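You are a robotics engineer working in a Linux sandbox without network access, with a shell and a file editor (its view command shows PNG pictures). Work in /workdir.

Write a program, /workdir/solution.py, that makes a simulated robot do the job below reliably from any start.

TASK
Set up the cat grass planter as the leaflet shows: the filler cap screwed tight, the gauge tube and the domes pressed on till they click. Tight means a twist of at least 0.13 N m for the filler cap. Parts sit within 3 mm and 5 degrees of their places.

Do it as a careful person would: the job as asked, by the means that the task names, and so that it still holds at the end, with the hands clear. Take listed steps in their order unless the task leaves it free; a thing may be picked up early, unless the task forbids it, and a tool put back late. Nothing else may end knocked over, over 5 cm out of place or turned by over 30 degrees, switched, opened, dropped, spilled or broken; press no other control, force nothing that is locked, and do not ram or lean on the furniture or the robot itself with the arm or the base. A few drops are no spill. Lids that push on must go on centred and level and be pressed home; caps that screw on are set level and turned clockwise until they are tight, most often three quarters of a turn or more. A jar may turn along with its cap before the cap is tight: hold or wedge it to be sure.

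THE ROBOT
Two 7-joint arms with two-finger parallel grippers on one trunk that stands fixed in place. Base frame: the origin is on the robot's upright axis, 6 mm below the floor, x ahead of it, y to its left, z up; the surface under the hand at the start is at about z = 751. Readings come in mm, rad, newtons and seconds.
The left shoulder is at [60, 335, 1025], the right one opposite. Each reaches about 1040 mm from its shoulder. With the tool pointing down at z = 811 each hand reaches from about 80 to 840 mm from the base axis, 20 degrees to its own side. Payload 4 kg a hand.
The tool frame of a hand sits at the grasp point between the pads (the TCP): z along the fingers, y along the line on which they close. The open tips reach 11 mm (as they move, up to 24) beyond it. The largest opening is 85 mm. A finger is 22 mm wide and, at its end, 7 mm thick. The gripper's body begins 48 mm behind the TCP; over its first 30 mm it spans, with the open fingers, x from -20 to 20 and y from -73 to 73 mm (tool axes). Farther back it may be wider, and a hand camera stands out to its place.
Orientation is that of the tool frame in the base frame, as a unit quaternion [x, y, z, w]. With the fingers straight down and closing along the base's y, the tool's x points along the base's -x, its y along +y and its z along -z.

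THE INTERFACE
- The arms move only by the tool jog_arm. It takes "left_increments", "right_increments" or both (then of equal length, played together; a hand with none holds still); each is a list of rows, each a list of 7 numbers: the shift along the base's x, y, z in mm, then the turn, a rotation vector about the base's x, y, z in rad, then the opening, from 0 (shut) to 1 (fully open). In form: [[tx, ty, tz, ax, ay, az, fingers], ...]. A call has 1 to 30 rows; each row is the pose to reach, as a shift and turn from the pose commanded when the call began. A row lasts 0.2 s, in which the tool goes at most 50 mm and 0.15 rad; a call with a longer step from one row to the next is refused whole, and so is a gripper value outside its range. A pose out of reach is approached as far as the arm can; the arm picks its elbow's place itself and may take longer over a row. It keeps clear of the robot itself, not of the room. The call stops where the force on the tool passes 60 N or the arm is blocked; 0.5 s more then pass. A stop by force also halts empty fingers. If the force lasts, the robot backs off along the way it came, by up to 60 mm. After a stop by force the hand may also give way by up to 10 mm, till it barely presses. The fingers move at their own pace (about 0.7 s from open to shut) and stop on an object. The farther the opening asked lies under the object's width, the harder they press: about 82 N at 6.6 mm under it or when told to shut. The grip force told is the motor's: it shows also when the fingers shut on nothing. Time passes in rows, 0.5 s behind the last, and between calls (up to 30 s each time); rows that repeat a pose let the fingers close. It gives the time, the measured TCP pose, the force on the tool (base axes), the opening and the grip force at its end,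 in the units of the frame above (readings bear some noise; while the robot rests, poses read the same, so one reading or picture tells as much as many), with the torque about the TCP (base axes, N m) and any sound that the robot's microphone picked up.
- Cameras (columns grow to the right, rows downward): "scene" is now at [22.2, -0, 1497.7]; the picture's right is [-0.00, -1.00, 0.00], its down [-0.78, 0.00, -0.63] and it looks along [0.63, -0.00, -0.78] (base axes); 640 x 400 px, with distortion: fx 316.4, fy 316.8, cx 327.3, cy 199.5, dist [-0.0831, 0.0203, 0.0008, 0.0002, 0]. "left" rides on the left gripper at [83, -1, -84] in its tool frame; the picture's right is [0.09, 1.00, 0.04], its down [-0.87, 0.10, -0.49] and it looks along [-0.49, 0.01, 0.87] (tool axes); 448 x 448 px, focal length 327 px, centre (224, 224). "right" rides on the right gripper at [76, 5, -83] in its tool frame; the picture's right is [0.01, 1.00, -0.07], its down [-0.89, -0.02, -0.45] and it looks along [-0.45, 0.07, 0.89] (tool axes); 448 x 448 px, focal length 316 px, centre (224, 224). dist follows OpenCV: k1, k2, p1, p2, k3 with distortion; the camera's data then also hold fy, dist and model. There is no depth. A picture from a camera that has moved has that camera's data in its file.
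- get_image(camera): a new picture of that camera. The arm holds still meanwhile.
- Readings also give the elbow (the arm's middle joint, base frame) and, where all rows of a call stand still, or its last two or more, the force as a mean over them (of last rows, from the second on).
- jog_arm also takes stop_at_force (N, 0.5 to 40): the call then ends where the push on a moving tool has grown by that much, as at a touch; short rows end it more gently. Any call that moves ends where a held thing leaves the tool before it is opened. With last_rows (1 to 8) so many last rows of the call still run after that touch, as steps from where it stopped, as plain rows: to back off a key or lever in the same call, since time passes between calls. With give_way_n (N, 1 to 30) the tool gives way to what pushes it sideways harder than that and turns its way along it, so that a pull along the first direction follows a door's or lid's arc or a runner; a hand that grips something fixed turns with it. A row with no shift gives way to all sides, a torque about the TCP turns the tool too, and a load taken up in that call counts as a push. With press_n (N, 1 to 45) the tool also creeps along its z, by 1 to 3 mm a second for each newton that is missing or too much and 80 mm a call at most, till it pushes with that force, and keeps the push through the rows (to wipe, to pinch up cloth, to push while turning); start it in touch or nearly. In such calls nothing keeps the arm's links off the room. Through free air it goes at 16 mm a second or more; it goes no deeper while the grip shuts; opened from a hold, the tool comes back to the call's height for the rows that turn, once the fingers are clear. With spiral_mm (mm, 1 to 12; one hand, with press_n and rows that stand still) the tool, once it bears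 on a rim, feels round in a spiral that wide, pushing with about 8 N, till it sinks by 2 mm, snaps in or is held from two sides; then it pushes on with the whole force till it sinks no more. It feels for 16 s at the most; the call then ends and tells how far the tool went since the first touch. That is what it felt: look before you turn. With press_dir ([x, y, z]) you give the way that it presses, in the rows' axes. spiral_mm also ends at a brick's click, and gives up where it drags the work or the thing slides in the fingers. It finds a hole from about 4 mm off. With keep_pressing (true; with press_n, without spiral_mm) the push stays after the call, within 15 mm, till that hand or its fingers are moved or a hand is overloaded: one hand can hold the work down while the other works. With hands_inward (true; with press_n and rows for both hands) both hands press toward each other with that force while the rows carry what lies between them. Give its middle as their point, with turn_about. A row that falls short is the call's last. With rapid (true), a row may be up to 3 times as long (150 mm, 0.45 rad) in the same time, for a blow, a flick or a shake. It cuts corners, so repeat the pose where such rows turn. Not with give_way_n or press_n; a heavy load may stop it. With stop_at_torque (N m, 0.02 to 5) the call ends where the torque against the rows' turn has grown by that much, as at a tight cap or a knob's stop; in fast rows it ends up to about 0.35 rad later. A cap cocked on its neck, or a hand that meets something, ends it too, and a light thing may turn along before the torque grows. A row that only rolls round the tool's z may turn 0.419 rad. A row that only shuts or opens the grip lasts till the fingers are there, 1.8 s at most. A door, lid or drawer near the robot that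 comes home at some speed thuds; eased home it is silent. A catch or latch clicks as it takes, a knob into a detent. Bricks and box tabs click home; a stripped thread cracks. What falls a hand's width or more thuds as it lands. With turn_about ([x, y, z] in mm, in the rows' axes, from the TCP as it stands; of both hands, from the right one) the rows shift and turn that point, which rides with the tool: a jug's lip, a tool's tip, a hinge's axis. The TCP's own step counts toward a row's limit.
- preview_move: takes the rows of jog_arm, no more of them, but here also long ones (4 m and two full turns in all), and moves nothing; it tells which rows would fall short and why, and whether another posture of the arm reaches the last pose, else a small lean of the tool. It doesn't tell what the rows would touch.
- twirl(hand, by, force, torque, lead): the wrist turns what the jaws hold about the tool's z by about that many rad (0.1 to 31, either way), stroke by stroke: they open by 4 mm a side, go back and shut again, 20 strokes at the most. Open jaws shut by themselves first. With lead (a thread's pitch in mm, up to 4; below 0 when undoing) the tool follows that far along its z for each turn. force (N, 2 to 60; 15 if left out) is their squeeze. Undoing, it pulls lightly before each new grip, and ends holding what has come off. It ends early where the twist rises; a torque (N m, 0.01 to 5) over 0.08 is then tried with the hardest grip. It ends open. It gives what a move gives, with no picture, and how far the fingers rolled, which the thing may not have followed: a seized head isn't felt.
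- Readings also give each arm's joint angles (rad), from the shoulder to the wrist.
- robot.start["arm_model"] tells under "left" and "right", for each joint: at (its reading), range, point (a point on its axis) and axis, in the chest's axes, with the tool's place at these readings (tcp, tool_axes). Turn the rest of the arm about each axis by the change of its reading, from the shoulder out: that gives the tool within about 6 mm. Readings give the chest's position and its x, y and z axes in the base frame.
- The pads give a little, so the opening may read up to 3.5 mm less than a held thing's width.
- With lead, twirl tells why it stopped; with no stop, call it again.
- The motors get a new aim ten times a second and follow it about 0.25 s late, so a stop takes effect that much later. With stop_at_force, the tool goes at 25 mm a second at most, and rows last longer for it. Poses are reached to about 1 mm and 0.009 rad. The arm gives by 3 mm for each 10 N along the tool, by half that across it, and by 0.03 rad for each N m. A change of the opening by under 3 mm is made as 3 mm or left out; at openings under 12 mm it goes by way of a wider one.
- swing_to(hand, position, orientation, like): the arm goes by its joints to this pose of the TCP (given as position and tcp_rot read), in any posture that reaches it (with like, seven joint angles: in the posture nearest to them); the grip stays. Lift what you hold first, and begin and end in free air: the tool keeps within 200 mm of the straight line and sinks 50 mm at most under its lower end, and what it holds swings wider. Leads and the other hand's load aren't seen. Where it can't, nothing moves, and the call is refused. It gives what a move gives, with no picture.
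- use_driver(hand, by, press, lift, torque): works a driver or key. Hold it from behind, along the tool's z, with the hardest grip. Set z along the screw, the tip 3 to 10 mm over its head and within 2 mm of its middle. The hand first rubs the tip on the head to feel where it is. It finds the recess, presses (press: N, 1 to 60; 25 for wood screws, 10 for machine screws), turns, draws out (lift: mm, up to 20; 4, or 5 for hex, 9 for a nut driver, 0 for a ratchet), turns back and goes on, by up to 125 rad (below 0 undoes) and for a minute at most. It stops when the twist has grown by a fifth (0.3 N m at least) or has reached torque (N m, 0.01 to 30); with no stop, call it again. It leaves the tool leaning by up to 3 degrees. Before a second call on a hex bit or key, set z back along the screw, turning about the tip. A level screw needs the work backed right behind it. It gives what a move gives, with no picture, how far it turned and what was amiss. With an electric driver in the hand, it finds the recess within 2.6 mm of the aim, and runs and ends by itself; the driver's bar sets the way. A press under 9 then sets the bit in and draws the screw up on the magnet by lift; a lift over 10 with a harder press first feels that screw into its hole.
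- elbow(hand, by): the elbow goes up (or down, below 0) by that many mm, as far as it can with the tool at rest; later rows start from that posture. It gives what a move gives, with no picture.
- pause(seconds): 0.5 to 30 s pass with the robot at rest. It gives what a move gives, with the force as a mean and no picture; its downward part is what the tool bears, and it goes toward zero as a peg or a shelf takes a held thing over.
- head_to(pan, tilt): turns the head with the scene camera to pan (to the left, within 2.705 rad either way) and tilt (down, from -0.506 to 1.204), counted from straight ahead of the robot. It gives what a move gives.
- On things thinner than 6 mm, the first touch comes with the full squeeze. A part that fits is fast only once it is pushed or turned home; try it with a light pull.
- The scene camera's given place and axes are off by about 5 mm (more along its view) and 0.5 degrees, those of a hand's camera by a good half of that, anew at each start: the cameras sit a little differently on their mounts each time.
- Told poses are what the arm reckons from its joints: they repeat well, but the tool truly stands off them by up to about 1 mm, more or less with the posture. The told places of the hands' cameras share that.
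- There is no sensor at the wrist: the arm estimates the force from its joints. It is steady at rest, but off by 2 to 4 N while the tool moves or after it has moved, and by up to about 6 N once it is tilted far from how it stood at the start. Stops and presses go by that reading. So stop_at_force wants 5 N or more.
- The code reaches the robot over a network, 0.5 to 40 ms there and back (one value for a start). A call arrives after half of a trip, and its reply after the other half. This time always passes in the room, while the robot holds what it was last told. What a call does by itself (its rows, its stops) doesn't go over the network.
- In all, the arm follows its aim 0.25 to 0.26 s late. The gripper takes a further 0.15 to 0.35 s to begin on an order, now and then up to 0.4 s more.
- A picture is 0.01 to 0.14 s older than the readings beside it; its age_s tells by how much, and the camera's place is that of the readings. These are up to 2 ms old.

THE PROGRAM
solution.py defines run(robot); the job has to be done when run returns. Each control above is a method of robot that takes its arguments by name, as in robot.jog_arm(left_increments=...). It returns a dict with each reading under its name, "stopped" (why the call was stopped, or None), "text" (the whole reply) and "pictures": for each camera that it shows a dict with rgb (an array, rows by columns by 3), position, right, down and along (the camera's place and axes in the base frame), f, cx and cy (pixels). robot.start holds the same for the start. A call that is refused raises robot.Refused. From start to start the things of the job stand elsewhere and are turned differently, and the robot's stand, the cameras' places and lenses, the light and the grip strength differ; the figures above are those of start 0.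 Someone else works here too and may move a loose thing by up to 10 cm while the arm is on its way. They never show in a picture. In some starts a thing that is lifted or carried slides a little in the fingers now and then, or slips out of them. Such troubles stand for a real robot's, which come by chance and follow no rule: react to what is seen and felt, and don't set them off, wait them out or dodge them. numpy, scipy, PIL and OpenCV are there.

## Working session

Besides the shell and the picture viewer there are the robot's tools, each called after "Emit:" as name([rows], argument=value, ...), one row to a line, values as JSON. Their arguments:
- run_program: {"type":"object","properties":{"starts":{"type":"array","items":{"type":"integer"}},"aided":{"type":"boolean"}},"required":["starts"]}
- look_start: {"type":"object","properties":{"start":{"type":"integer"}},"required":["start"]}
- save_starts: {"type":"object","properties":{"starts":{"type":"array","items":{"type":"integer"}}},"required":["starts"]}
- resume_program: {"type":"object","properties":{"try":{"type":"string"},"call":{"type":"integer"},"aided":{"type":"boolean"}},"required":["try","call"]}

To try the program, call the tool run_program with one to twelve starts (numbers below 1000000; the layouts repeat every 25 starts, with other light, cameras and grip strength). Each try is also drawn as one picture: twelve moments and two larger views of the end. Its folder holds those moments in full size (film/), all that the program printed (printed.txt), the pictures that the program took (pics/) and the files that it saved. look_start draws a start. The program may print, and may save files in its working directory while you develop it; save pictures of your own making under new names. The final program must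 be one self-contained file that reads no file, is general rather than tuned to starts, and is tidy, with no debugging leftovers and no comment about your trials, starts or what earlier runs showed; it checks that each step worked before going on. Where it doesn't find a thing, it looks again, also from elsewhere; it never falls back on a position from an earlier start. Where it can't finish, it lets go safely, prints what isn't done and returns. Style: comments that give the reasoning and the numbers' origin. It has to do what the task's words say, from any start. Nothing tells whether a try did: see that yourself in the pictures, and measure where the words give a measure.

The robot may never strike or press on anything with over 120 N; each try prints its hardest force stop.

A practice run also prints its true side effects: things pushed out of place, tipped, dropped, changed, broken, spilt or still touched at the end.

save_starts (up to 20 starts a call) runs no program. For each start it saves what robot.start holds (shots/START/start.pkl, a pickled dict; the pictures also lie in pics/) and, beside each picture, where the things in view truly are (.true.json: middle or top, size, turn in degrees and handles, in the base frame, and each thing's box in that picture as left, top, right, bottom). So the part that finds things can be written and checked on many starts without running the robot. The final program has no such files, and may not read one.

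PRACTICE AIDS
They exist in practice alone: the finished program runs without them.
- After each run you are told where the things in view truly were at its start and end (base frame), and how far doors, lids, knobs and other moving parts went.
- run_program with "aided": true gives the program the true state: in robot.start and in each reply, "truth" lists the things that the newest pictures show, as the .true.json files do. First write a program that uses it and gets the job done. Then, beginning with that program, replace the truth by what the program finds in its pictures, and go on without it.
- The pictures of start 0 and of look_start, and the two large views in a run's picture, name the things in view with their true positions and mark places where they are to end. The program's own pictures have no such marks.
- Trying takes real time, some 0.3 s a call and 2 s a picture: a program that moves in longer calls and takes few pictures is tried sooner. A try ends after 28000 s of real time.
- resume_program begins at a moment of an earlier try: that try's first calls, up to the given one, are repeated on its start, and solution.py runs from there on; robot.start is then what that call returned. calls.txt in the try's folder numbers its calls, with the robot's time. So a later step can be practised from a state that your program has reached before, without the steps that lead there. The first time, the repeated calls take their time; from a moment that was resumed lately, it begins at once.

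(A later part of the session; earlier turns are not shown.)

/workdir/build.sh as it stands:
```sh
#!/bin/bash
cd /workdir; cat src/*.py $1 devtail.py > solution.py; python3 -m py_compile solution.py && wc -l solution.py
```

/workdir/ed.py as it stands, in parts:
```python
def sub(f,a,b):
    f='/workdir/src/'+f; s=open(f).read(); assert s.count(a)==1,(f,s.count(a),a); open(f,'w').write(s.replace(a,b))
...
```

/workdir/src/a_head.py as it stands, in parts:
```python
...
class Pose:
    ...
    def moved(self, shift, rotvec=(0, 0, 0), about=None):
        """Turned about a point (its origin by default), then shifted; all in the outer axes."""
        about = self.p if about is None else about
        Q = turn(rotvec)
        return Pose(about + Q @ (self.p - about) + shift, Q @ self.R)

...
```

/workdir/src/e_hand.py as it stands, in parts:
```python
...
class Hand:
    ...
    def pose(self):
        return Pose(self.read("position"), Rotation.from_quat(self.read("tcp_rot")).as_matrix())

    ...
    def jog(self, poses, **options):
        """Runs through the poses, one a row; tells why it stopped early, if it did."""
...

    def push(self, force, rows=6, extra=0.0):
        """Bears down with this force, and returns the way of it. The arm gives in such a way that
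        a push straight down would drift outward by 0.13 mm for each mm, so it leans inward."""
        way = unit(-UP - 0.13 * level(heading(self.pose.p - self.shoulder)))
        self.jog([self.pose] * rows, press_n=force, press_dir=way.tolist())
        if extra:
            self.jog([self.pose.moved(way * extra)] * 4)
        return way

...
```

```bash
cd /workdir && cat src/i_job.py
```

```text
# ---------------------------------------------------------------- the job

BOARD_Z = 755.0             # a first guess only: the table is at about 751, give or take 10
PITCH, THREAD = 3.0, 4 * np.pi      # the cap sinks 3 mm a turn and bottoms out after two turns


class Job:
    def __init__(self, robot):
        self.robot = robot
        self.troubles = (Trouble, robot.Refused)
        readings = dict(robot.start)
        self.hands = [Hand(robot, name, readings) for name in ("left", "right")]
        self.bench = self.planner = None
        self.screwed = 0.0

    # ---- getting about

    def travel(self, hand, goal, opening=None):
        """Goes over everything to the goal, which is itself clear; a load may end up higher."""
        for other in self.hands:
            if other is not hand:
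                self.retire(other)
        try:
            if hand.load:
                hand.follow(self.planner.route(hand, goal))
            else:
                self.rise(hand)
                hand.opening = min(opening, 85.0)
                hand.move(goal)
        except Trouble:
            self.planner.failed += [(hand, goal)] * (hand.gripping or not hand.load)
            raise

    def rise(self, hand):
        clear = self.planner.above(hand.pose.moved(-UP * 500))
        if hand.pose.p[2] < clear.p[2] - 5:
            hand.move(Pose(clear.p, tool_axes(*tool_angles(clear.R))), pace=20, within=8)

    def retire(self, hand):
        self.rise(hand)
        hand.park()

    # ---- looking

    def look(self, hand, doubt=0.12):
        """A picture from the hand, which also shows how its load, if any, sits in the fingers."""
        view = hand.picture()
        balance_on_board(view, self.bench.board)
        if hand.load:
            measure_hold(view, hand.load, doubt)
            view.cover((view.tool * hand.load.hold)(hand.load.shape.hull))
        return view

    def view_of(self, point, distance, swing=0.0, slant=0.0, hand=None):
        """Goes to look at a point, with the nearer hand unless one is named; a list of one picture or none."""
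        for hand in [hand] if hand else sorted(self.hands, key=lambda h: np.linalg.norm(point - h.shoulder)):
            tool = hand.viewpoint(point, distance, swing, slant)
            if tool:
                self.travel(hand, tool, opening=85)
                return [self.look(hand)]
        return []

    def find_trough(self):
        """Finds the white trough and the board under it from the head, which looks round if need be."""
        centre, found = np.array([680, 0, BOARD_Z]), []
        shifts = grid(np.arange(-300, 301, 8), np.arange(-520, 521, 8))
        for pan in None, 0.35, -0.35:
            if pan:
                self.robot.head_to(pan=pan, tilt=0.85)
            view = View(self.robot.get_image(camera="scene")["pictures"]["scene"])
            white = view.sample(cv2.blur(view.rgb.min(-1), (15, 15)), view.project(centre + shifts + UP * 40)[None])[0]
            found += [fit_level([view], [TROUGH, BOARD], guess, [10, 10, 6, rad(3)], (4, 3, 2))
                      for guess in sweep(view, [TROUGH, BOARD], centre, shifts[white > np.median(white)], 6)]
            pose, quality = max(found, key=lambda f: f[1])
            log("trough", pose.p, quality)
            if quality > 0.5:
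                break
        return pose

    def set_up(self):
        """Each hand surveys its half of the board, and the trough from three sides."""
        for hand in self.hands:
            hand.park()
        self.bench = Bench(self.find_trough())
        self.planner = Planner(self.bench)
        survey, troughs = [], []
        for hand in self.hands:
            def views(*spots):
                return [view for x, y, z, *how in spots for view in self.view_of(self.bench.board([-hand.side * x, y, z]), *how, hand=hand)]
            wide = views((380, -60, 20, 380), (230, -60, 20, 380), (40, -55, 30, 380))
            close = views((100, 0, 50, 240, rad(60)), (100, 0, 50, 240, rad(-60)))
            hand.mount, trough = calibrate(wide + close, self.bench.trough)
            log("calibrated", hand.name, hand.mount.p, np.degrees(Rotation.from_matrix(hand.mount.R).as_rotvec()), trough.p)
            survey, troughs = survey + wide[::-1], troughs + [trough]
            self.bench.board = self.bench.trough = Pose(
                np.mean([t.p for t in troughs], 0), turn(UP * heading(sum(t.R[:, 0] for t in troughs))))
        self.bench.update(survey)
        for shape in KIT:
            self.search(shape)

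    def sight_planter(self, hand, *doubt):
        """Measures the planter's place from where the hand is, or else from higher up, and comes back."""
        view, here, opening = self.look(hand, *doubt), hand.pose, hand.opening
        if self.bench.track(view):
            return view
        for swing in 0, rad(50):
            for view in self.view_of(self.bench.base.p, 380, swing, hand=hand):
                if self.bench.track(view, far=True):
                    self.travel(hand, here, opening)
                    return view
        raise Trouble("the planter isn't to be seen")

    def search(self, shape):
        """Looks for missing parts: round where they were last, then all over the board and beside it."""
        bench = self.bench
        last = [t.middle for t in bench.loose(shape) if not t.sure]
        spots = [(point, *how) for how in ((320, 0.0), (340, rad(70), rad(10))) for point in last]
        around = bench.board(grid((-480, -300, -100, 100, 300, 480), (-230, -60, 130)))
        spots += [(point, 380) for point in sorted(around, key=lambda p: np.linalg.norm(p - (last or [bench.board.p])[0]))]
        for spot in spots:
            for view in self.view_of(*spot) if bench.missing(shape) else ():
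                bench.update([view])
                if last:
                    bench.seek_on_planter(view, shape)

    def inspect(self, thing):
        self.bench.examine(thing, [view for swing in rad([55, -55]) for view in self.view_of(thing.middle, 310, swing, rad(12))])

    def find(self, seat):
        """The loose parts that may go in the seat, each with its pose known well enough to take it."""
        bench, shape = self.bench, seat.shape
        for _ in range(3):
            if not bench.suited(seat) or not all(t.sure for t in bench.loose(shape)):
                self.search(shape)
            for thing in [t for t in bench.loose(shape) if not t.sure]:
                # What shows nowhere may have dropped into its seat; a touch will tell.
                if shape in (DECK, POT) or bench.mirage(shape, bench.seat_pose(seat)):
                    bench.things.remove(thing)
                else:
                    thing.pose, thing.sure = bench.seat_pose(seat), True
            # What fell on the planter is in the way there, so it comes first.
            things = [t for t in bench.suited(seat) if bench.over_planter(t.middle)] or bench.suited(seat)
            for thing in things:
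                if not thing.plain and not bench.seat_of(thing):
                    self.inspect(thing)
            if things and all(t.sure for t in things):
                return things
        bench.mirages = [(s, point) for s, point in bench.mirages if bench.over_planter(point)]
        raise Trouble("it is nowhere to be seen")

    # ---- handling

    def take(self, plan, seat):
        """Goes to the part, plans again on a last look, and grips it.
        Returns the new plan, or None if the part isn't there any more."""
        hand, thing, grip = plan.hand, plan.thing, GRIPS[plan.thing.shape]
        self.travel(hand, self.planner.above(plan.pick), opening=plan.opening + 20)
        self.bench.update([self.look(hand)])
        if not thing.sure:
            return None
        plan = self.planner.choose([hand], [thing], seat)
        if not plan:
            return None
        log("plan", hand.name, NAMES[thing.shape], f"{plan.cost:.1f}", bool(plan.seat), np.degrees(tool_angles(plan.pick.R)).round(), plan.opening, np.degrees(tool_angles(plan.place.R)).round(), "at", thing.middle, f"lean {np.degrees(thing.pose.lean):.0f} to {np.degrees(heading(thing.pose.axis)):.0f}")
        self.travel(hand, self.planner.above(plan.pick), opening=plan.opening)
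        if abs(hand.gap - plan.opening) > 2:
            hand.grip(plan.opening)
        thing.plain, thing.views = False, []
        # With the finger tips just over the part, a glance tells whether it is still there.
        tips = plan.pick(hand_skin(round(plan.opening)))[:, 2].min()
        touched = hand.lower(plan.pick.moved(UP * (thing.pose(thing.shape.hull)[:, 2].max() + 6 - tips)))
        pose, quality = refind([self.look(hand)], thing.shape, thing.pose)
        log("glance", NAMES[thing.shape], pose.p - thing.pose.p, f"q {quality:.2f}")
        thing.sure = quality > 0.6 * KIT[thing.shape][1]
        if not thing.sure or np.linalg.norm(middle(thing.shape, pose) - thing.middle) > 3.5:
            thing.pose = pose
            return None
        width = span(thing.shape, plan.pick.inverse() * thing.pose)
        if (touched or hand.lower(plan.pick)) and hand.pose.p[2] > plan.pick.p[2] + 2.5:
            self.planner.failed.append((hand, plan.pick))
            raise Trouble("the fingers met something on their way down")
        hand.grip(width - grip.squeeze)
        log("grip", hand.pose.p - plan.pick.p, hand.gap, hand.read("gripper_force"))
        if not hand.gripping or hand.gap > width + 4:
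            self.planner.failed.append((hand, plan.pick))
            raise Trouble("the fingers didn't close on it")
        hand.load = thing
        thing.hold = thing.taken = gripped(thing, hand.pose)
        return plan

    def let_go(self, hand, pose):
        thing, hand.load = hand.load, None
        thing.pose, thing.hold = pose, None
        hand.grip(hand.gap + 9)
        self.rise(hand)

    def set_down(self, hand, target, place):
        """Lowers the load until it rests on the board, and lets go."""
        thing = hand.load
        self.travel(hand, place)
        self.look(hand)
        tool = tool_for(thing.hold, target, tool_angles(place.R)[0])
        hand.lower(tool, beyond=12, force=6)
        log("set down", hand.pose.p - tool.p, f"lean {np.degrees(target.lean):.0f}")
        if hand.pose.p[2] > tool.p[2] + 10:
            self.planner.failed += [(hand, place)] * 3
            raise Trouble("something is in the way where it was to be put")
        thing.plain = target.lean < 0.07
        self.let_go(hand, target)

    def set_aside(self, hand):
        """Puts the load where it is handy for a new grasp, or else back where it came from."""
        thing = hand.load
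        targets = self.planner.halts(thing) + [(thing.pose, 0 if thing.shape is DECK else 12)]
        _, target, place = self.planner.placing(hand, thing, thing.hold, hand.pose, targets)
        if not place:
            raise Trouble("there is nowhere to put it")
        self.set_down(hand, target, place)

    def insert(self, hand, seat, tool):
        """Sets the load in its seat, and tells whether it went in. The trough is too light to feel
        about in, so a part that stays proud is lifted and aimed anew: as if it had slid in the fingers,
        as if it hadn't, and then a little off along the line of sight, in which its place is least certain."""
        bench, thing, shape = self.bench, hand.load, seat.shape
        (yaw, tilt), blocked = tool_angles(tool.R), 0
        # It waits a little short of the seat, so that the camera sees both, and not one behind the other.
        short = bench.trough.R @ [0, -70, 0] if shape is DECK else -level(yaw) * (20 + 40 * tilt)
        for doubt, stray, slack in (0.12, 0, 2.5), (-0.2, 0, 3), (1, 0, 3), (0.12, 1.3, 3.5), (0.12, -1.3, 4.5):
            self.travel(hand, self.planner.above(tool, thing, thing.hold).moved(short))
            view = self.sight_planter(hand, doubt)
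            if shape in (PELLET, DOME):
                bench.centre(view, bench.seated(POT, seat.x))
            target = bench.seat_pose(seat)
            yaw = yaws_for(shape, thing.hold, target)[0] if shape is DECK else yaw
            tool = tool_for(thing.hold, target, yaw).moved(stray * level(yaw))
            hand.heard = ""
            touched = hand.descend(tool, seat.entry + 6, beyond=14)
            proud = hand.pose.p[2] - tool.p[2]
            log("inserted", hand.pose.p - tool.p, hand.read("contact_force"))
            # Parts that go in deep drop the rest of the way once they are let go.
            if touched and proud < slack + 2.5 * (shape not in (DECK, CAP, DOME)):
                thing.seat = seat
                self.let_go(hand, target)
                thing.fast = "snap" in hand.heard and shape is not CAP
                return True
            # Upside down, the tube comes to rest on the float and a dome on its pellet, 13 and 15 mm proud.
            blocked += 10 < proud < 19
            if blocked == {TUBE: 1, DOME: 2}.get(shape):
                thing.reverse()
                break
        self.set_aside(hand)
        return False

    def secure(self):
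        """Brings in whatever lies on its side at the board's edge, before it rolls off the table."""
        for thing in self.bench.loose():
            if thing.pose.lean > 1 and near_edge(self.bench.board, thing.shape, thing.pose):
                self.inspect(thing)
                plan = thing.sure and self.planner.choose(self.hands, [thing])
                plan = plan and self.take(plan, None)
                if plan:
                    self.set_down(plan.hand, plan.target, plan.place)

    def bring(self, seat):
        """Gets a part into the seat, after whatever turning over it needs."""
        for _ in range(12):
            things = self.find(seat)
            if self.bench.seat_of(things[0]):
                # It fell into a seat; only a touch can tell a pellet from the dark inside of a pot.
                thing = things[0]
                thing.seat = self.bench.seat_of(thing)
                thing.pose = self.bench.seat_pose(thing.seat)
                if thing.shape in (FLOAT, PELLET):
                    self.rise(self.feel(thing))
            else:
                plan = self.planner.choose(self.hands, things, seat) or self.planner.make_room(self.hands, things[0])
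                if not plan:
                    things[0].plain = False
                    raise Trouble("no hand can get at it")
                plan = self.take(plan, seat if plan.thing in things else None)
                if plan and not plan.seat:
                    self.set_down(plan.hand, plan.target, plan.place)
                elif plan and self.insert(plan.hand, seat, plan.place) and seat.shape in (FLOAT, DECK, POT, PELLET):
                    if not self.bench.centre(self.sight_planter(plan.hand), plan.thing):
                        plan.thing.seat, plan.thing.sure = None, False
            if self.bench.seated(seat.shape, seat.x):
                return
        raise Trouble("it won't go in")

    # ---- fastening

    def screw(self, thing):
        """Screws the cap on, stroke by stroke, pushing down so that the light trough can't turn along.
        It is tight when, at the thread's end, two nudges in a row meet a twist of more than 0.33 N m:
        well over the 0.13 asked, and over the 0.29 that a free cap can seem to take. Where the pads
        slide before that, six nudges have to meet 0.2 N m on average."""
        grip = GRIPS[CAP]

        def tool(yaw, tilt):
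            sunk = PITCH * min(self.screwed, THREAD) / (2 * np.pi)
            return tool_at(thing.pose(UP * (max(grip.height, grip.lowest + corner_drop(tilt)) - sunk)), yaw, tilt, grip.width)

        def twist(by):
            """Turns clockwise, and returns the twist that it met."""
            hand.push(15)
            here = hand.pose
            angles = [*np.linspace(0, by, min(int(by / 0.05) + 2, 28))[1:], by, by]
            stopped = hand.jog([here.moved(-UP * PITCH * a / (2 * np.pi), -UP * a, thing.pose.p) for a in angles], stop_at_torque=0.45)
            self.screwed += wrap(tool_angles(here.R)[0] - tool_angles(hand.pose.R)[0])
            log("twist", f"{np.degrees(by):.0f} {np.degrees(self.screwed):.0f}", bool(stopped), hand.read("torque")[2], hand.read("contact_force"), hand.gap, hand.read("gripper_force"))
            return 0.45 if stopped else hand.read("torque")[2]

        options = []
        for hand, tilt, half in product(self.hands, rad([0, 10, 20, 30, 40]), rad([75, 60, 45, 30])):
            yaws = heading(thing.pose.p - hand.shoulder) + np.linspace(half, -half, 5)
            cost = self.planner.strain(hand, *[pose for yaw in yaws for pose in (tool(yaw, tilt), self.planner.above(tool(yaw, tilt)))])
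            options.append((cost + 2 * tilt - 1.5 * half, hand, tilt, yaws[0], 2 * half))
        _, hand, tilt, first, stroke = min(options, key=lambda option: option[0])
        log("screw", hand.name, np.degrees([tilt, first, stroke]))
        self.travel(hand, self.planner.above(tool(first, tilt)), opening=grip.width + 14)
        self.sight_planter(hand)
        hand.descend(tool(first, tilt), 20)
        met = [0.0] * 6
        while not thing.fast:
            hand.move(tool(first, tilt), pace=10)
            hand.grip(grip.width - 8)
            if abs(hand.gap - grip.width) > 3:
                thing.seat, thing.sure, self.screwed = None, False, 0.0
                raise Trouble("it isn't on its neck")
            began = self.screwed
            for _ in range(10):
                left = stroke - (self.screwed - began)
                if left > 0.15 and not thing.fast:
                    met.append(twist(np.clip(THREAD - 0.15 - self.screwed, 0.2, left)) * (self.screwed > THREAD - 0.1))
                    thing.fast = min(met[-2:]) > 0.33 or np.mean(met[-6:]) > 0.2
            hand.push(1)
            hand.grip(grip.width + 14)
            if not thing.fast and not began + 0.3 < self.screwed < 2.2 * THREAD:
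                raise Trouble("it doesn't run down its thread")
        thing.pose = thing.pose.moved(-UP * PITCH * THREAD / (2 * np.pi))
        self.rise(hand)

    def feel(self, thing):
        """Checks by touch that a part's top is where its seat puts it. Returns the hand, still touching."""
        def tool(hand, tilt):
            top = thing.pose(UP * thing.shape.height)
            R = tool_axes(heading(top - hand.shoulder), tilt)
            return Pose(top - R @ [-7.5 * (tilt > 0), 0, tip_reach(0)], R)      # tilted tips bear on their rear edge

        def cost(option):
            hand, tilt = option
            parked = np.linalg.norm(hand.pose.p - thing.pose.p) > 250
            return self.planner.strain(hand, tool(*option), self.planner.above(tool(*option))) + 3 * tilt + parked

        hand, tilt = min(product(self.hands, rad([0, 10, 20, 30, 40])), key=cost)
        self.travel(hand, self.planner.above(tool(hand, tilt)), opening=0)
        self.sight_planter(hand)
        hand.heard = ""
        hand.descend(tool(hand, tilt), 8, beyond=12)
        if hand.pose.p[2] > tool(hand, tilt).p[2] + 3.5:
            hand.lower(tool(hand, tilt), beyond=12, force=10)       # the force reading may have drifted
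        high = hand.pose.p[2] - tool(hand, tilt).p[2]
        log("felt", hand.name, f"{np.degrees(tilt):.0f}", hand.pose.p - tool(hand, tilt).p)
        if high < -5:
            self.bench.mirages.append((thing.shape, thing.middle))
        if not -5 < high < 3.5:
            thing.seat, thing.sure, thing.pose = None, high > 0, thing.pose.moved(UP * high)
            raise Trouble("it doesn't sit in its seat")
        return hand

    def press(self, thing):
        """Presses on the part's top with the shut finger tips till it clicks, which takes up to
        42 N as the arm reckons it. In a grip it would slide before that."""
        hand = self.feel(thing)
        for force in 40, 45:
            way = hand.push(force, 15)
            log("pressed", force, hand.read("contact_force"), hand.heard)
            if "snap" in hand.heard:
                thing.fast = True
                break
        hand.jog([hand.pose.moved(-way * d) for d in np.linspace(8, 48, 6)])
        self.rise(hand)
        if not thing.fast:
            raise Trouble("it didn't click")

    # ---- the steps

    def install(self, seat):
        if not self.bench.seated(seat.shape, seat.x):
            self.bring(seat)
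        thing = self.bench.seated(seat.shape, seat.x)
        fasten = {CAP: self.screw, TUBE: self.press, DOME: self.press}.get(seat.shape)
        if fasten and not thing.fast:
            fasten(thing)

    def free(self, hand):
        """Empties the hand without dropping anything, and takes it up clear of the work."""
        if hand.load and hand.gripping:
            try:
                self.set_aside(hand)
            except self.troubles:
                if hand.load and hand.gripping:
                    hand.lower(hand.pose.moved(-UP * 250))
        if hand.load:
            below = middle(hand.load.shape, hand.pose * hand.load.hold)
            hand.load.sure = False
            self.let_go(hand, Pose([*below[:2], self.bench.board.p[2]], self.bench.board.R))
        elif hand.gripping:
            hand.grip(hand.gap + 9)
        self.rise(hand)

    def attempt(self, name, step, *arguments):
        """Does a step, tidying up and beginning it afresh where it goes wrong; tells whether it got done."""
        for again in range(6):
            try:
                for hand in self.hands * bool(again and self.bench):
                    self.free(hand)
                step(*arguments)
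                return True
            except self.troubles as trouble:
                print(f"{name}: {trouble}")
                log("TROUBLE", name, trouble)
        return False

    def withdraw(self):
        for hand in self.hands:
            self.free(hand)
            hand.park()


def run(robot):
    job, undone = Job(robot), list(STEPS)
    if job.attempt("survey", job.set_up):
        job.attempt("parts at the edge", job.secure)
        for seat in STEPS:
            log("==", seat.name)
            if job.attempt(seat.name, job.install, seat):
                undone.remove(seat)
            elif not job.bench.seated(seat.shape, seat.x):
                break
    job.attempt("withdrawing", job.withdraw)
    print("Not done: " + ", ".join(seat.name for seat in undone) if undone else "The planter is set up.")
```

```bash
cd /workdir && cat ed.py && python3 - <<'E'
from ed import *
sub('e_hand.py','def push(self, force, rows=6, extra=0.0):','def push(self, force, rows=6):')
sub('e_hand.py','''        if extra:
            self.jog([self.pose.moved(way * extra)] * 4)
''','')
E
./build.sh; cat an.py
```

```text
def sub(f,a,b):
    f='/workdir/src/'+f; s=open(f).read(); assert s.count(a)==1,(f,s.count(a),a); open(f,'w').write(s.replace(a,b))
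def between(f,a,z,b):
    """replace from the start of a up to (not including) z"""
    f='/workdir/src/'+f; s=open(f).read(); assert s.count(a)==1,(f,s.count(a),a); i=s.index(a); j=s.index(z,i+len(a)) if z else len(s); open(f,'w').write(s[:i]+b+s[j:])
1813 solution.py
# anomalies in logs: python3 an.py N
import sys,glob,re
for d in sorted(glob.glob(f'runs/{int(sys.argv[1]):03d}_start*')):
    if sys.argv[2:] and d.split('start')[1] not in sys.argv[2:]: continue
    L=[re.sub(' +',' ',l.strip()) for l in open(d+'/log.txt')]; out=[]; step='survey'; np_={}
    for j,l in enumerate(L):
        w=l.split()
        if len(w)<2: continue
        k=w[1]; q=float(w[-1]) if w[-2]=='q' else None
        v=re.findall(r'\[([^\]]*)\]',l); 
        try: v=[float(x) for x in v[1].split()]
        except Exception: v=None
        if k=='==': step=' '.join(w[2:])
        if k=='plan': np_[step]=np_.get(step,0)+1
        bad=k in('TROUBLE','gone') or (k=='doubt' and max(map(abs,[float(x) for x in re.findall(r'\[([^\]]*)\]',l)[2].split()]))>4) or (k=='reply:' and 'snap' not in l) or (k=='base' and (q<.45 or max(map(abs,v))>3)) or (k=='centre' and (q<.35 or max(map(abs,v))>1.6)) or (k=='glance' and (q<.42 or max(map(abs,v))>2.5)) or (k=='inserted' and abs(v[2])>2.5) or (k=='felt' and abs(v[2])>2.2) or (k=='pressed' and w[2]!='40') or (k=='set' and abs(v[2])>5) or (k=='examined' and q<.5) or (k=='trough' and float(w[-1])<.55)
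        if k=='hold' and L[j-1].split()[:2]==w[:2] and q>float(L[j-1].split()[-1])+.2: bad=True
        if bad: out.append(f'  {step}: {l}')
    print(d,{k:n for k,n in np_.items() if n>1 or k=='survey'}); print('\n'.join(out))
```

Emit:
run_program(starts=[246,240,247,262,263,264,265,266,267,268], aided=true)

```text
start 246: the program ran to its end; ended at 564 s after 272 calls; force stops 0; side effects: none; picture: runs/026_start246/film.png
truly, at the start (base frame, mm): level float middle [514.0, 26.0, 802.0], turned -70.0 degrees; bamboo deck middle [505.0, 245.0, 777.0], turned 103.0 degrees; seed pot middle [605.0, 521.0, 791.0], turned 167.0 degrees; seeded peat pellet middle [660.0, 31.0, 795.0], turned 140.0 degrees; seed pot middle [501.0, 639.0, 791.0], turned 97.0 degrees; seeded peat pellet middle [691.0, -3.0, 795.0], turned -147.0 degrees; seed pot middle [456.0, 430.0, 791.0], turned -107.0 degrees; seeded peat pellet middle [630.0, -74.0, 795.0], turned 112.0 degrees; filler cap middle [612.0, 602.0, 771.0], turned -106.0 degrees; gauge tube middle [692.0, -106.0, 775.0], turned 164.0 degrees; sprouting dome middle [553.0, 468.0, 779.0], turned 75.0 degrees; sprouting dome middle [459.0, 583.0, 779.0], turned -52.0 degrees; sprouting dome middle [566.0, -24.0, 779.0], turned 57.0 degrees; grass trough middle [645.0, 256.0, 793.0], turned -80.0 degrees; planter work board middle [645.0, 256.0, 764.0], turned -80.0 degrees
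truly, at the end (base frame, mm): bamboo deck middle [645.0, 257.0, 832.0], turned -80.0 degrees; seed pot middle [636.0, 319.0, 825.0], turned 122.0 degrees; seeded peat pellet middle [660.0, 31.0, 795.0], turned 140.0 degrees; seed pot middle [501.0, 639.0, 791.0], turned 97.0 degrees; seeded peat pellet middle [691.0, -3.0, 795.0], turned -147.0 degrees; seed pot middle [456.0, 430.0, 791.0], turned -107.0 degrees; seeded peat pellet middle [630.0, -74.0, 795.0], turned 112.0 degrees; filler cap middle [626.0, 372.0, 845.0], turned -152.0 degrees; gauge tube middle [664.0, 145.0, 855.0], turned -15.0 degrees; sprouting dome middle [553.0, 468.0, 779.0], turned 75.0 degrees; sprouting dome middle [459.0, 583.0, 779.0], turned -52.0 degrees; sprouting dome middle [566.0, -24.0, 779.0], turned 57.0 degrees; grass trough middle [645.0, 256.0, 793.0], turned -80.0 degrees; planter work board middle [645.0, 256.0, 764.0], turned -80.0 degrees
green pot: the left arm fell short
green pot: the left arm fell short
green pot: the left arm fell short
green pot: the left arm fell short
green pot: the left arm fell short
green pot: the left arm fell short
Not done: green pot, orange pot, pellet in the yellow pot, pellet in the green pot, pellet in the orange pot, dome on the yellow pot, dome on the green pot, dome on the orange pot

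start 240: the program ran to its end; ended at 694 s after 331 calls; force stops 0; side effects: none; picture: runs/026_start240/film.png
truly, at the start (base frame, mm): level float middle [624.0, -86.0, 798.0], turned 12.0 degrees; bamboo deck middle [550.0, 135.0, 773.0], turned 100.0 degrees; seed pot middle [620.0, 534.0, 788.0], turned -14.0 degrees; seeded peat pellet middle [740.0, -20.0, 792.0], turned 107.0 degrees; seed pot middle [579.0, 436.0, 788.0], turned 105.0 degrees; seeded peat pellet middle [701.0, -155.0, 792.0], turned 131.0 degrees; seed pot middle [592.0, 340.0, 788.0], turned 21.0 degrees; seeded peat pellet middle [746.0, -261.0, 784.0], turned -75.0 degrees; filler cap middle [473.0, 398.0, 767.0], turned -158.0 degrees; gauge tube middle [629.0, -155.0, 771.0], turned -43.0 degrees; sprouting dome middle [559.0, 507.0, 776.0], turned 142.0 degrees; sprouting dome middle [471.0, 498.0, 776.0], turned -54.0 degrees; sprouting dome middle [599.0, -231.0, 776.0], turned 72.0 degrees; grass trough middle [678.0, 162.0, 789.0], turned -80.0 degrees; planter work board middle [678.0, 162.0, 760.0], turned -80.0 degrees
truly, at the end (base frame, mm): level float middle [698.0, 50.0, 806.0], turned 13.0 degrees; bamboo deck middle [680.0, 162.0, 828.0], turned -80.0 degrees; seed pot middle [669.0, 224.0, 822.0], turned -74.0 degrees; seeded peat pellet middle [668.0, 224.0, 830.0], turned 107.0 degrees; seed pot middle [680.0, 163.0, 822.0], turned 0.0 degrees; seeded peat pellet middle [680.0, 162.0, 830.0], turned 130.0 degrees; seed pot middle [690.0, 102.0, 822.0], turned 21.0 degrees; seeded peat pellet middle [691.0, 103.0, 830.0], turned 46.0 degrees; filler cap middle [659.0, 278.0, 842.0], turned -52.0 degrees; gauge tube middle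 [700.0, 50.0, 851.0], turned -116.0 degrees; sprouting dome middle [669.0, 224.0, 863.0], turned 112.0 degrees; sprouting dome middle [680.0, 163.0, 863.0], turned 156.0 degrees; sprouting dome middle [690.0, 102.0, 863.0], turned 27.0 degrees
The planter is set up.

start 247: the program ran to its end; ended at 656 s after 320 calls; force stops 0; side effects: none; picture: runs/026_start247/film.png
truly, at the start (base frame, mm): level float middle [552.0, -28.0, 786.0], turned 9.0 degrees; bamboo deck middle [525.0, 184.0, 761.0], turned -86.0 degrees; seed pot middle [520.0, 456.0, 775.0], turned 55.0 degrees; seeded peat pellet middle [611.0, -62.0, 779.0], turned -105.0 degrees; seed pot middle [465.0, 439.0, 775.0], turned -150.0 degrees; seeded peat pellet middle [613.0, -109.0, 779.0], turned -99.0 degrees; seed pot middle [632.0, 445.0, 775.0], turned 35.0 degrees; seeded peat pellet middle [570.0, -145.0, 779.0], turned -44.0 degrees; filler cap middle [512.0, 371.0, 755.0], turned -9.0 degrees; gauge tube middle [646.0, -230.0, 759.0], turned 47.0 degrees; sprouting dome middle [625.0, 511.0, 763.0], turned 173.0 degrees; sprouting dome middle [473.0, 510.0, 763.0], turned -116.0 degrees; sprouting dome middle [764.0, -183.0, 763.0], turned 28.0 degrees; grass trough middle [661.0, 164.0, 777.0], turned -82.0 degrees; planter work board middle [661.0, 164.0, 748.0], turned -82.0 degrees
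truly, at the end (base frame, mm): level float middle [677.0, 52.0, 794.0], turned 8.0 degrees; bamboo deck middle [662.0, 165.0, 816.0], turned -82.0 degrees; seed pot middle [653.0, 226.0, 809.0], turned -6.0 degrees; seeded peat pellet middle [653.0, 226.0, 817.0], turned -69.0 degrees; seed pot middle [663.0, 165.0, 809.0], turned -135.0 degrees; seeded peat pellet middle [670.0, 104.0, 817.0], turned -84.0 degrees; seed pot middle [671.0, 104.0, 809.0], turned 5.0 degrees; seeded peat pellet middle [662.0, 166.0, 817.0], turned -14.0 degrees; filler cap middle [646.0, 281.0, 829.0], turned 96.0 degrees; gauge tube middle [678.0, 52.0, 838.0], turned -116.0 degrees; sprouting dome middle [653.0, 226.0, 850.0], turned 98.0 degrees; sprouting dome middle [671.0, 104.0, 850.0], turned -101.0 degrees; sprouting dome middle [663.0, 165.0, 850.0], turned 27.0 degrees
deck: it slipped out of the fingers
The planter is set up.

start 262: the program ran to its end; ended at 577 s after 289 calls; force stops 0; side effects: none; picture: runs/026_start262/film.png
truly, at the start (base frame, mm): level float middle [587.0, -55.0, 791.0], turned -144.0 degrees; bamboo deck middle [559.0, 234.0, 766.0], turned -67.0 degrees; seed pot middle [514.0, 599.0, 780.0], turned -122.0 degrees; seeded peat pellet middle [708.0, 66.0, 784.0], turned 31.0 degrees; seed pot middle [627.0, 673.0, 780.0], turned -44.0 degrees; seeded peat pellet middle [767.0, -60.0, 784.0], turned 103.0 degrees; seed pot middle [545.0, 478.0, 780.0], turned -67.0 degrees; seeded peat pellet middle [739.0, -90.0, 784.0], turned 132.0 degrees; filler cap middle [563.0, 576.0, 760.0], turned 25.0 degrees; gauge tube middle [618.0, -31.0, 769.0], turned -42.0 degrees; sprouting dome middle [657.0, 550.0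, 768.0], turned -143.0 degrees; sprouting dome middle [433.0, 649.0, 768.0], turned 147.0 degrees; sprouting dome middle [625.0, -90.0, 768.0], turned -124.0 degrees; grass trough middle [672.0, 290.0, 782.0], turned -76.0 degrees; planter work board middle [672.0, 290.0, 753.0], turned -76.0 degrees
truly, at the end (base frame, mm): level float middle [700.0, 179.0, 799.0], turned -130.0 degrees; bamboo deck middle [674.0, 289.0, 821.0], turned -76.0 degrees; seed pot middle [660.0, 349.0, 814.0], turned -176.0 degrees; seeded peat pellet middle [660.0, 349.0, 822.0], turned 46.0 degrees; seed pot middle [675.0, 290.0, 814.0], turned -107.0 degrees; seeded peat pellet middle [689.0, 229.0, 822.0], turned 88.0 degrees; seed pot middle [690.0, 229.0, 814.0], turned -109.0 degrees; seeded peat pellet middle [674.0, 290.0, 822.0], turned 162.0 degrees; filler cap middle [646.0, 403.0, 834.0], turned 54.0 degrees; gauge tube middle [702.0, 179.0, 843.0], turned -11.0 degrees; sprouting dome middle [660.0, 349.0, 855.0], turned -158.0 degrees; sprouting dome middle [690.0, 229.0, 855.0], turned 72.0 degrees; sprouting dome middle [675.0, 290.0, 855.0], turned -140.0 degrees; grass trough middle [674.0, 290.0, 782.0], turned -76.0 degrees
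The planter is set up.

start 263: the program ran to its end; ended at 672 s after 321 calls; force stops 0; side effects: none; picture: runs/026_start263/film.png
truly, at the start (base frame, mm): level float middle [617.0, -81.0, 798.0], turned 104.0 degrees; bamboo deck middle [571.0, 97.0, 773.0], turned 91.0 degrees; seed pot middle [530.0, 296.0, 787.0], turned -79.0 degrees; seeded peat pellet middle [774.0, -83.0, 791.0], turned 2.0 degrees; seed pot middle [601.0, 462.0, 787.0], turned 142.0 degrees; seeded peat pellet middle [784.0, -162.0, 791.0], turned 11.0 degrees; seed pot middle [703.0, 331.0, 787.0], turned -20.0 degrees; seeded peat pellet middle [638.0, -182.0, 791.0], turned -48.0 degrees; filler cap middle [709.0, 444.0, 767.0], turned -144.0 degrees; gauge tube middle [600.0, -297.0, 771.0], turned -27.0 degrees; sprouting dome middle [547.0, 421.0, 775.0], turned -163.0 degrees; sprouting dome middle [536.0, 494.0, 775.0], turned -70.0 degrees; sprouting dome middle [780.0, -255.0, 775.0], turned 39.0 degrees; grass trough middle [702.0, 115.0, 789.0], turned -83.0 degrees; planter work board middle [702.0, 115.0, 760.0], turned -83.0 degrees
truly, at the end (base frame, mm): level float middle [717.0, 2.0, 806.0], turned 89.0 degrees; bamboo deck middle [703.0, 116.0, 828.0], turned -83.0 degrees; seed pot middle [695.0, 178.0, 821.0], turned -56.0 degrees; seeded peat pellet middle [694.0, 177.0, 829.0], turned 61.0 degrees; seed pot middle [702.0, 116.0, 821.0], turned 126.0 degrees; seeded peat pellet middle [702.0, 115.0, 829.0], turned 59.0 degrees; seed pot middle [711.0, 54.0, 821.0], turned -20.0 degrees; seeded peat pellet middle [710.0, 54.0, 829.0], turned -94.0 degrees; filler cap middle [688.0, 232.0, 841.0], turned -174.0 degrees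; gauge tube middle [717.0, 2.0, 851.0], turned -91.0 degrees; sprouting dome middle [702.0, 116.0, 863.0], turned 61.0 degrees; sprouting dome middle [695.0, 178.0, 863.0], turned -130.0 degrees; sprouting dome middle [711.0, 54.0, 863.0], turned 143.0 degrees
The planter is set up.

start 264: the program ran to its end; ended at 728 s after 348 calls; force stops 0; side effects: none; picture: runs/026_start264/film.png
truly, at the start (base frame, mm): level float middle [700.0, -147.0, 786.0], turned 50.0 degrees; bamboo deck middle [577.0, 140.0, 761.0], turned -99.0 degrees; seed pot middle [742.0, 455.0, 775.0], turned -119.0 degrees; seeded peat pellet middle [725.0, -81.0, 779.0], turned -2.0 degrees; seed pot middle [790.0, 366.0, 775.0], turned -155.0 degrees; seeded peat pellet middle [626.0, -156.0, 779.0], turned -3.0 degrees; seed pot middle [712.0, 342.0, 775.0], turned 150.0 degrees; seeded peat pellet middle [737.0, -286.0, 779.0], turned -48.0 degrees; filler cap middle [605.0, 476.0, 755.0], turned 86.0 degrees; gauge tube middle [574.0, -152.0, 759.0], turned -86.0 degrees; sprouting dome middle [551.0, 390.0, 759.0], turned -111.0 degrees; sprouting dome middle [756.0, 519.0, 763.0], turned -74.0 degrees; sprouting dome middle [584.0, -231.0, 763.0], turned -85.0 degrees; grass trough middle [735.0, 111.0, 777.0], turned -91.0 degrees; planter work board middle [735.0, 111.0, 748.0], turned -91.0 degrees
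truly, at the end (base frame, mm): level float middle [734.0, -4.0, 794.0], turned 95.0 degrees; bamboo deck middle [738.0, 110.0, 816.0], turned -91.0 degrees; seed pot middle [740.0, 171.0, 809.0], turned 180.0 degrees; seeded peat pellet middle [738.0, 111.0, 817.0], turned -17.0 degrees; seed pot middle [739.0, 110.0, 809.0], turned 129.0 degrees; seeded peat pellet middle [739.0, 170.0, 817.0], turned 27.0 degrees; seed pot middle [738.0, 47.0, 809.0], turned 59.0 degrees; seeded peat pellet middle [738.0, 47.0, 817.0], turned 57.0 degrees; filler cap middle [740.0, 227.0, 829.0], turned 116.0 degrees; gauge tube middle [735.0, -4.0, 838.0], turned -151.0 degrees; sprouting dome middle [738.0, 47.0, 850.0], turned 85.0 degrees; sprouting dome middle [739.0, 110.0, 850.0], turned -179.0 degrees; sprouting dome middle [740.0, 171.0, 850.0], turned -54.0 degrees
The planter is set up.

start 265: the program ran to its end; ended at 675 s after 327 calls; force stops 0; side effects: none; picture: runs/026_start265/film.png
truly, at the start (base frame, mm): level float middle [624.0, -86.0, 798.0], turned 12.0 degrees; bamboo deck middle [550.0, 135.0, 773.0], turned 100.0 degrees; seed pot middle [620.0, 534.0, 788.0], turned -14.0 degrees; seeded peat pellet middle [740.0, -20.0, 792.0], turned 107.0 degrees; seed pot middle [579.0, 436.0, 788.0], turned 105.0 degrees; seeded peat pellet middle [701.0, -155.0, 792.0], turned 131.0 degrees; seed pot middle [592.0, 340.0, 788.0], turned 21.0 degrees; seeded peat pellet middle [746.0, -261.0, 784.0], turned -75.0 degrees; filler cap middle [473.0, 398.0, 767.0], turned -158.0 degrees; gauge tube middle [629.0, -155.0, 771.0], turned -43.0 degrees; sprouting dome middle [559.0, 507.0, 776.0], turned 142.0 degrees;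 sprouting dome middle [471.0, 498.0, 776.0], turned -54.0 degrees; sprouting dome middle [599.0, -231.0, 776.0], turned 72.0 degrees; grass trough middle [678.0, 162.0, 789.0], turned -80.0 degrees; planter work board middle [678.0, 162.0, 760.0], turned -80.0 degrees
truly, at the end (base frame, mm): level float middle [698.0, 49.0, 806.0], turned 12.0 degrees; bamboo deck middle [679.0, 161.0, 828.0], turned -80.0 degrees; seed pot middle [668.0, 222.0, 822.0], turned -75.0 degrees; seeded peat pellet middle [668.0, 222.0, 830.0], turned 109.0 degrees; seed pot middle [679.0, 160.0, 822.0], turned 1.0 degrees; seeded peat pellet middle [679.0, 160.0, 830.0], turned 131.0 degrees; seed pot middle [690.0, 100.0, 822.0], turned 21.0 degrees; seeded peat pellet middle [690.0, 99.0, 830.0], turned 44.0 degrees; filler cap middle [659.0, 276.0, 842.0], turned -53.0 degrees; gauge tube middle [699.0, 48.0, 851.0], turned -176.0 degrees; sprouting dome middle [668.0, 222.0, 863.0], turned 112.0 degrees; sprouting dome middle [679.0, 160.0, 863.0], turned 156.0 degrees; sprouting dome middle [690.0, 100.0, 863.0], turned 26.0 degrees
The planter is set up.

start 266: the program ran to its end; ended at 592 s after 294 calls; force stops 0; side effects: none; picture: runs/026_start266/film.png
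truly, at the start (base frame, mm): level float middle [551.0, -112.0, 797.0], turned 30.0 degrees; bamboo deck middle [573.0, 164.0, 772.0], turned -82.0 degrees; seed pot middle [677.0, 393.0, 787.0], turned -144.0 degrees; seeded peat pellet middle [722.0, -68.0, 791.0], turned 57.0 degrees; seed pot middle [720.0, 510.0, 787.0], turned 116.0 degrees; seeded peat pellet middle [689.0, -149.0, 791.0], turned 159.0 degrees; seed pot middle [764.0, 356.0, 787.0], turned 143.0 degrees; seeded peat pellet middle [722.0, -233.0, 791.0], turned -130.0 degrees; filler cap middle [652.0, 530.0, 766.0], turned 145.0 degrees; gauge tube middle [588.0, -164.0, 776.0], turned -102.0 degrees; sprouting dome middle [591.0, 451.0, 775.0], turned 119.0 degrees; sprouting dome middle [784.0, 415.0, 775.0], turned -58.0 degrees; sprouting dome middle [684.0, -269.0, 775.0], turned -164.0 degrees; grass trough middle [723.0, 123.0, 788.0], turned -94.0 degrees; planter work board middle [723.0, 123.0, 759.0], turned -94.0 degrees
truly, at the end (base frame, mm): level float middle [716.0, 8.0, 805.0], turned 26.0 degrees; bamboo deck middle [725.0, 123.0, 827.0], turned -94.0 degrees; seed pot middle [728.0, 185.0, 821.0], turned 156.0 degrees; seeded peat pellet middle [726.0, 123.0, 829.0], turned 43.0 degrees; seed pot middle [726.0, 123.0, 821.0], turned 71.0 degrees; seeded peat pellet middle [728.0, 184.0, 829.0], turned -161.0 degrees; seed pot middle [721.0, 61.0, 821.0], turned 53.0 degrees; seeded peat pellet middle [720.0, 61.0, 829.0], turned -130.0 degrees; filler cap middle [733.0, 239.0, 841.0], turned 115.0 degrees; gauge tube middle [718.0, 9.0, 850.0], turned -72.0 degrees; sprouting dome middle [726.0, 123.0, 862.0], turned 119.0 degrees; sprouting dome middle [728.0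, 185.0, 862.0], turned -57.0 degrees; sprouting dome middle [721.0, 61.0, 862.0], turned -74.0 degrees
The planter is set up.

start 267: the program ran to its end; ended at 755 s after 361 calls; force stops 0; side effects: none; picture: runs/026_start267/film.png
truly, at the start (base frame, mm): level float middle [582.0, -74.0, 790.0], turned -47.0 degrees; bamboo deck middle [617.0, 100.0, 765.0], turned 99.0 degrees; seed pot middle [722.0, 503.0, 780.0], turned 160.0 degrees; seeded peat pellet middle [580.0, -115.0, 784.0], turned 50.0 degrees; seed pot middle [685.0, 315.0, 780.0], turned 178.0 degrees; seeded peat pellet middle [711.0, -200.0, 784.0], turned 74.0 degrees; seed pot middle [736.0, 442.0, 780.0], turned 105.0 degrees; seeded peat pellet middle [673.0, -264.0, 784.0], turned -112.0 degrees; gauge tube middle [768.0, -221.0, 763.0], turned -52.0 degrees; sprouting dome middle [612.0, 411.0, 768.0], turned 115.0 degrees; sprouting dome middle [604.0, 329.0, 768.0], turned 135.0 degrees; sprouting dome middle [612.0, -315.0, 764.0], turned 140.0 degrees; grass trough middle [745.0, 113.0, 781.0], turned -91.0 degrees; planter work board middle [745.0, 113.0, 752.0], turned -91.0 degrees
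truly, at the end (base frame, mm): level float middle [745.0, -1.0, 798.0], turned -1.0 degrees; bamboo deck middle [746.0, 112.0, 820.0], turned -90.0 degrees; seed pot middle [748.0, 174.0, 814.0], turned 143.0 degrees; seeded peat pellet middle [748.0, 175.0, 822.0], turned 42.0 degrees; seed pot middle [747.0, 112.0, 814.0], turned 88.0 degrees; seeded peat pellet middle [748.0, 112.0, 822.0], turned 44.0 degrees; seed pot middle [745.0, 51.0, 814.0], turned 15.0 degrees; seeded peat pellet middle [745.0, 51.0, 822.0], turned -7.0 degrees; filler cap middle [747.0, 229.0, 833.0], turned -25.0 degrees; gauge tube middle [746.0, -2.0, 843.0], turned -151.0 degrees; sprouting dome middle [747.0, 112.0, 855.0], turned -20.0 degrees; sprouting dome middle [748.0, 174.0, 855.0], turned 62.0 degrees; sprouting dome middle [745.0, 51.0, 855.0], turned -25.0 degrees
The planter is set up.

start 268: the program ran to its end; ended at 730 s after 342 calls; force stops 0; side effects: none; picture: runs/026_start268/film.png
truly, at the start (base frame, mm): level float middle [593.0, -230.0, 801.0], turned -121.0 degrees; bamboo deck middle [590.0, -31.0, 776.0], turned 71.0 degrees; seed pot middle [718.0, 213.0, 791.0], turned -133.0 degrees; seeded peat pellet middle [477.0, -297.0, 795.0], turned 153.0 degrees; seed pot middle [643.0, 313.0, 791.0], turned 38.0 degrees; seeded peat pellet middle [671.0, -379.0, 795.0], turned 31.0 degrees; seed pot middle [829.0, 280.0, 791.0], turned 71.0 degrees; seeded peat pellet middle [465.0, -415.0, 795.0], turned -58.0 degrees; filler cap middle [781.0, 213.0, 770.0], turned 65.0 degrees; gauge tube middle [666.0, -434.0, 774.0], turned 15.0 degrees; sprouting dome middle [761.0, 310.0, 779.0], turned -120.0 degrees; sprouting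 dome middle [601.0, 173.0, 779.0], turned 160.0 degrees; sprouting dome middle [523.0, -296.0, 779.0], turned -122.0 degrees; grass trough middle [701.0, -72.0, 792.0], turned -103.0 degrees; planter work board middle [701.0, -72.0, 763.0], turned -103.0 degrees
truly, at the end (base frame, mm): level float middle [676.0, -183.0, 809.0], turned -91.0 degrees; bamboo deck middle [703.0, -72.0, 831.0], turned -103.0 degrees; seed pot middle [718.0, -11.0, 825.0], turned -147.0 degrees; seeded peat pellet middle [718.0, -11.0, 833.0], turned -179.0 degrees; seed pot middle [704.0, -72.0, 825.0], turned 22.0 degrees; seeded peat pellet middle [704.0, -73.0, 833.0], turned 46.0 degrees; seed pot middle [689.0, -133.0, 825.0], turned -19.0 degrees; seeded peat pellet middle [690.0, -133.0, 833.0], turned -104.0 degrees; filler cap middle [729.0, 42.0, 845.0], turned 35.0 degrees; gauge tube middle [677.0, -183.0, 854.0], turned 139.0 degrees; sprouting dome middle [689.0, -133.0, 866.0], turned 120.0 degrees; sprouting dome middle [718.0, -11.0, 866.0], turned 146.0 degrees; sprouting dome middle [704.0, -72.0, 866.0], turned -18.0 degrees; tea towel middle [625.0, 743.0, 891.0], its own corners [[488.0, 891.0, 889.0], [489.0, 887.0, 890.0], [496.0, 886.0, 892.0], [500.0, 885.0, 894.0]], 27% lying open; ironing board middle [528.0, 764.0, 447.0], turned -13.0 degrees
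The planter is set up.
```

```bash
cd /workdir && python3 an.py 26 | cut -c1-200 | head -150; grep -n -A14 "== green pot" runs/026_start246/log.txt | cut -c1-200
```

```text
runs/026_start240 {'gauge tube': 2}
  gauge tube: [131] hold [-1.01 0.13 1. ] 1.5 0.53 q 0.69
runs/026_start246 {'gauge tube': 5}
  gauge tube: [146] glance tube [-2.84 -0.44 0.1 ] q 0.72
  gauge tube: [165] inserted [ 0.77 0.71 12.88] [-0.7 2.4 2.3]
  gauge tube: [176] examined tube [538.6 178.64 781.24] lean 180 to 151 q 0.48
  green pot: [240] TROUBLE green pot the left arm fell short
  green pot: [246] TROUBLE green pot the left arm fell short
  green pot: [252] TROUBLE green pot the left arm fell short
  green pot: [258] TROUBLE green pot the left arm fell short
  green pot: [264] TROUBLE green pot the left arm fell short
  green pot: [270] TROUBLE green pot the left arm fell short
runs/026_start247 {'deck': 2, 'gauge tube': 2}
  deck: [50] reply: stopped in row 5 (left hand): the held thing left the tool; the commanded pose is now the measured one None
  deck: [50] TROUBLE deck it slipped out of the fingers
runs/026_start262 {}
  gauge tube: [125] hold [-0.76 0.16 1.78] -1.8 0.48 q 0.66
  gauge tube: [128] inserted [ 0.21 0.19 -3.49] [-1.3 1.9 -0.8]
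  yellow pot: [142] inserted [ 1.59 -0.13 -2.98] [-0.8 0.5 -0.7]
  green pot: [157] inserted [ 0.81 -0.12 -3.03] [-1.1 2.1 -0.2]
  pellet in the yellow pot: [190] base [ 0.11 0.42 -0.43] 0.13 q 0.40
runs/026_start263 {'gauge tube': 3}
  gauge tube: [123] glance tube [-0.87 0.11 0.14] q 0.33
  gauge tube: [131] inserted [ 1.05 -0.27 14.29] [ 0.3 -0.9 1.7]
  gauge tube: [145] glance tube [-1.76 -1.53 0.04] q 0.07
  gauge tube: [164] inserted [ 0.5 -0.18 5.61] [0. 0.4 1.4]
  yellow pot: [192] inserted [-0.03 0.3 2.57] [ 0.2 -0.3 0.3]
runs/026_start264 {'gauge tube': 2, 'dome on the orange pot': 2}
  gauge tube: [139] inserted [ 1.21 0.54 13.04] [-2.2 0.5 5.2]
  pellet in the green pot: [241] hold [-1.2 0. 2.21] 0.6 0.49 q 0.66
  pellet in the green pot: [244] inserted [ 1. 1.28 -2.7 ] [1.1 1. 1.1]
  pellet in the orange pot: [262] base [-0.13 0.26 -0.02] 0.49 q 0.44
  dome on the yellow pot: [288] base [ 0.18 0.86 -0.33] 0.02 q 0.39
  dome on the green pot: [309] base [ 0.48 0.39 -0.08] 0.10 q 0.44
runs/026_start265 {'gauge tube': 2}
  gauge tube: [130] hold [ 1.67 -0.11 -2.51] -0.7 0.71 q 0.88
  gauge tube: [133] inserted [ 0.52 0. 15.35] [ 2.3 -0.1 0.9]
runs/026_start266 {}

runs/026_start267 {'gauge tube': 2, 'dome on the orange pot': 2}

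runs/026_start268 {'gauge tube': 2}

116:[234] == green pot
117-[240] TROUBLE green pot the left arm fell short
118-[246] TROUBLE green pot the left arm fell short
119-[252] TROUBLE green pot the left arm fell short
120-[258] TROUBLE green pot the left arm fell short
121-[264] TROUBLE green pot the left arm fell short
122-[270] TROUBLE green pot the left arm fell short
```

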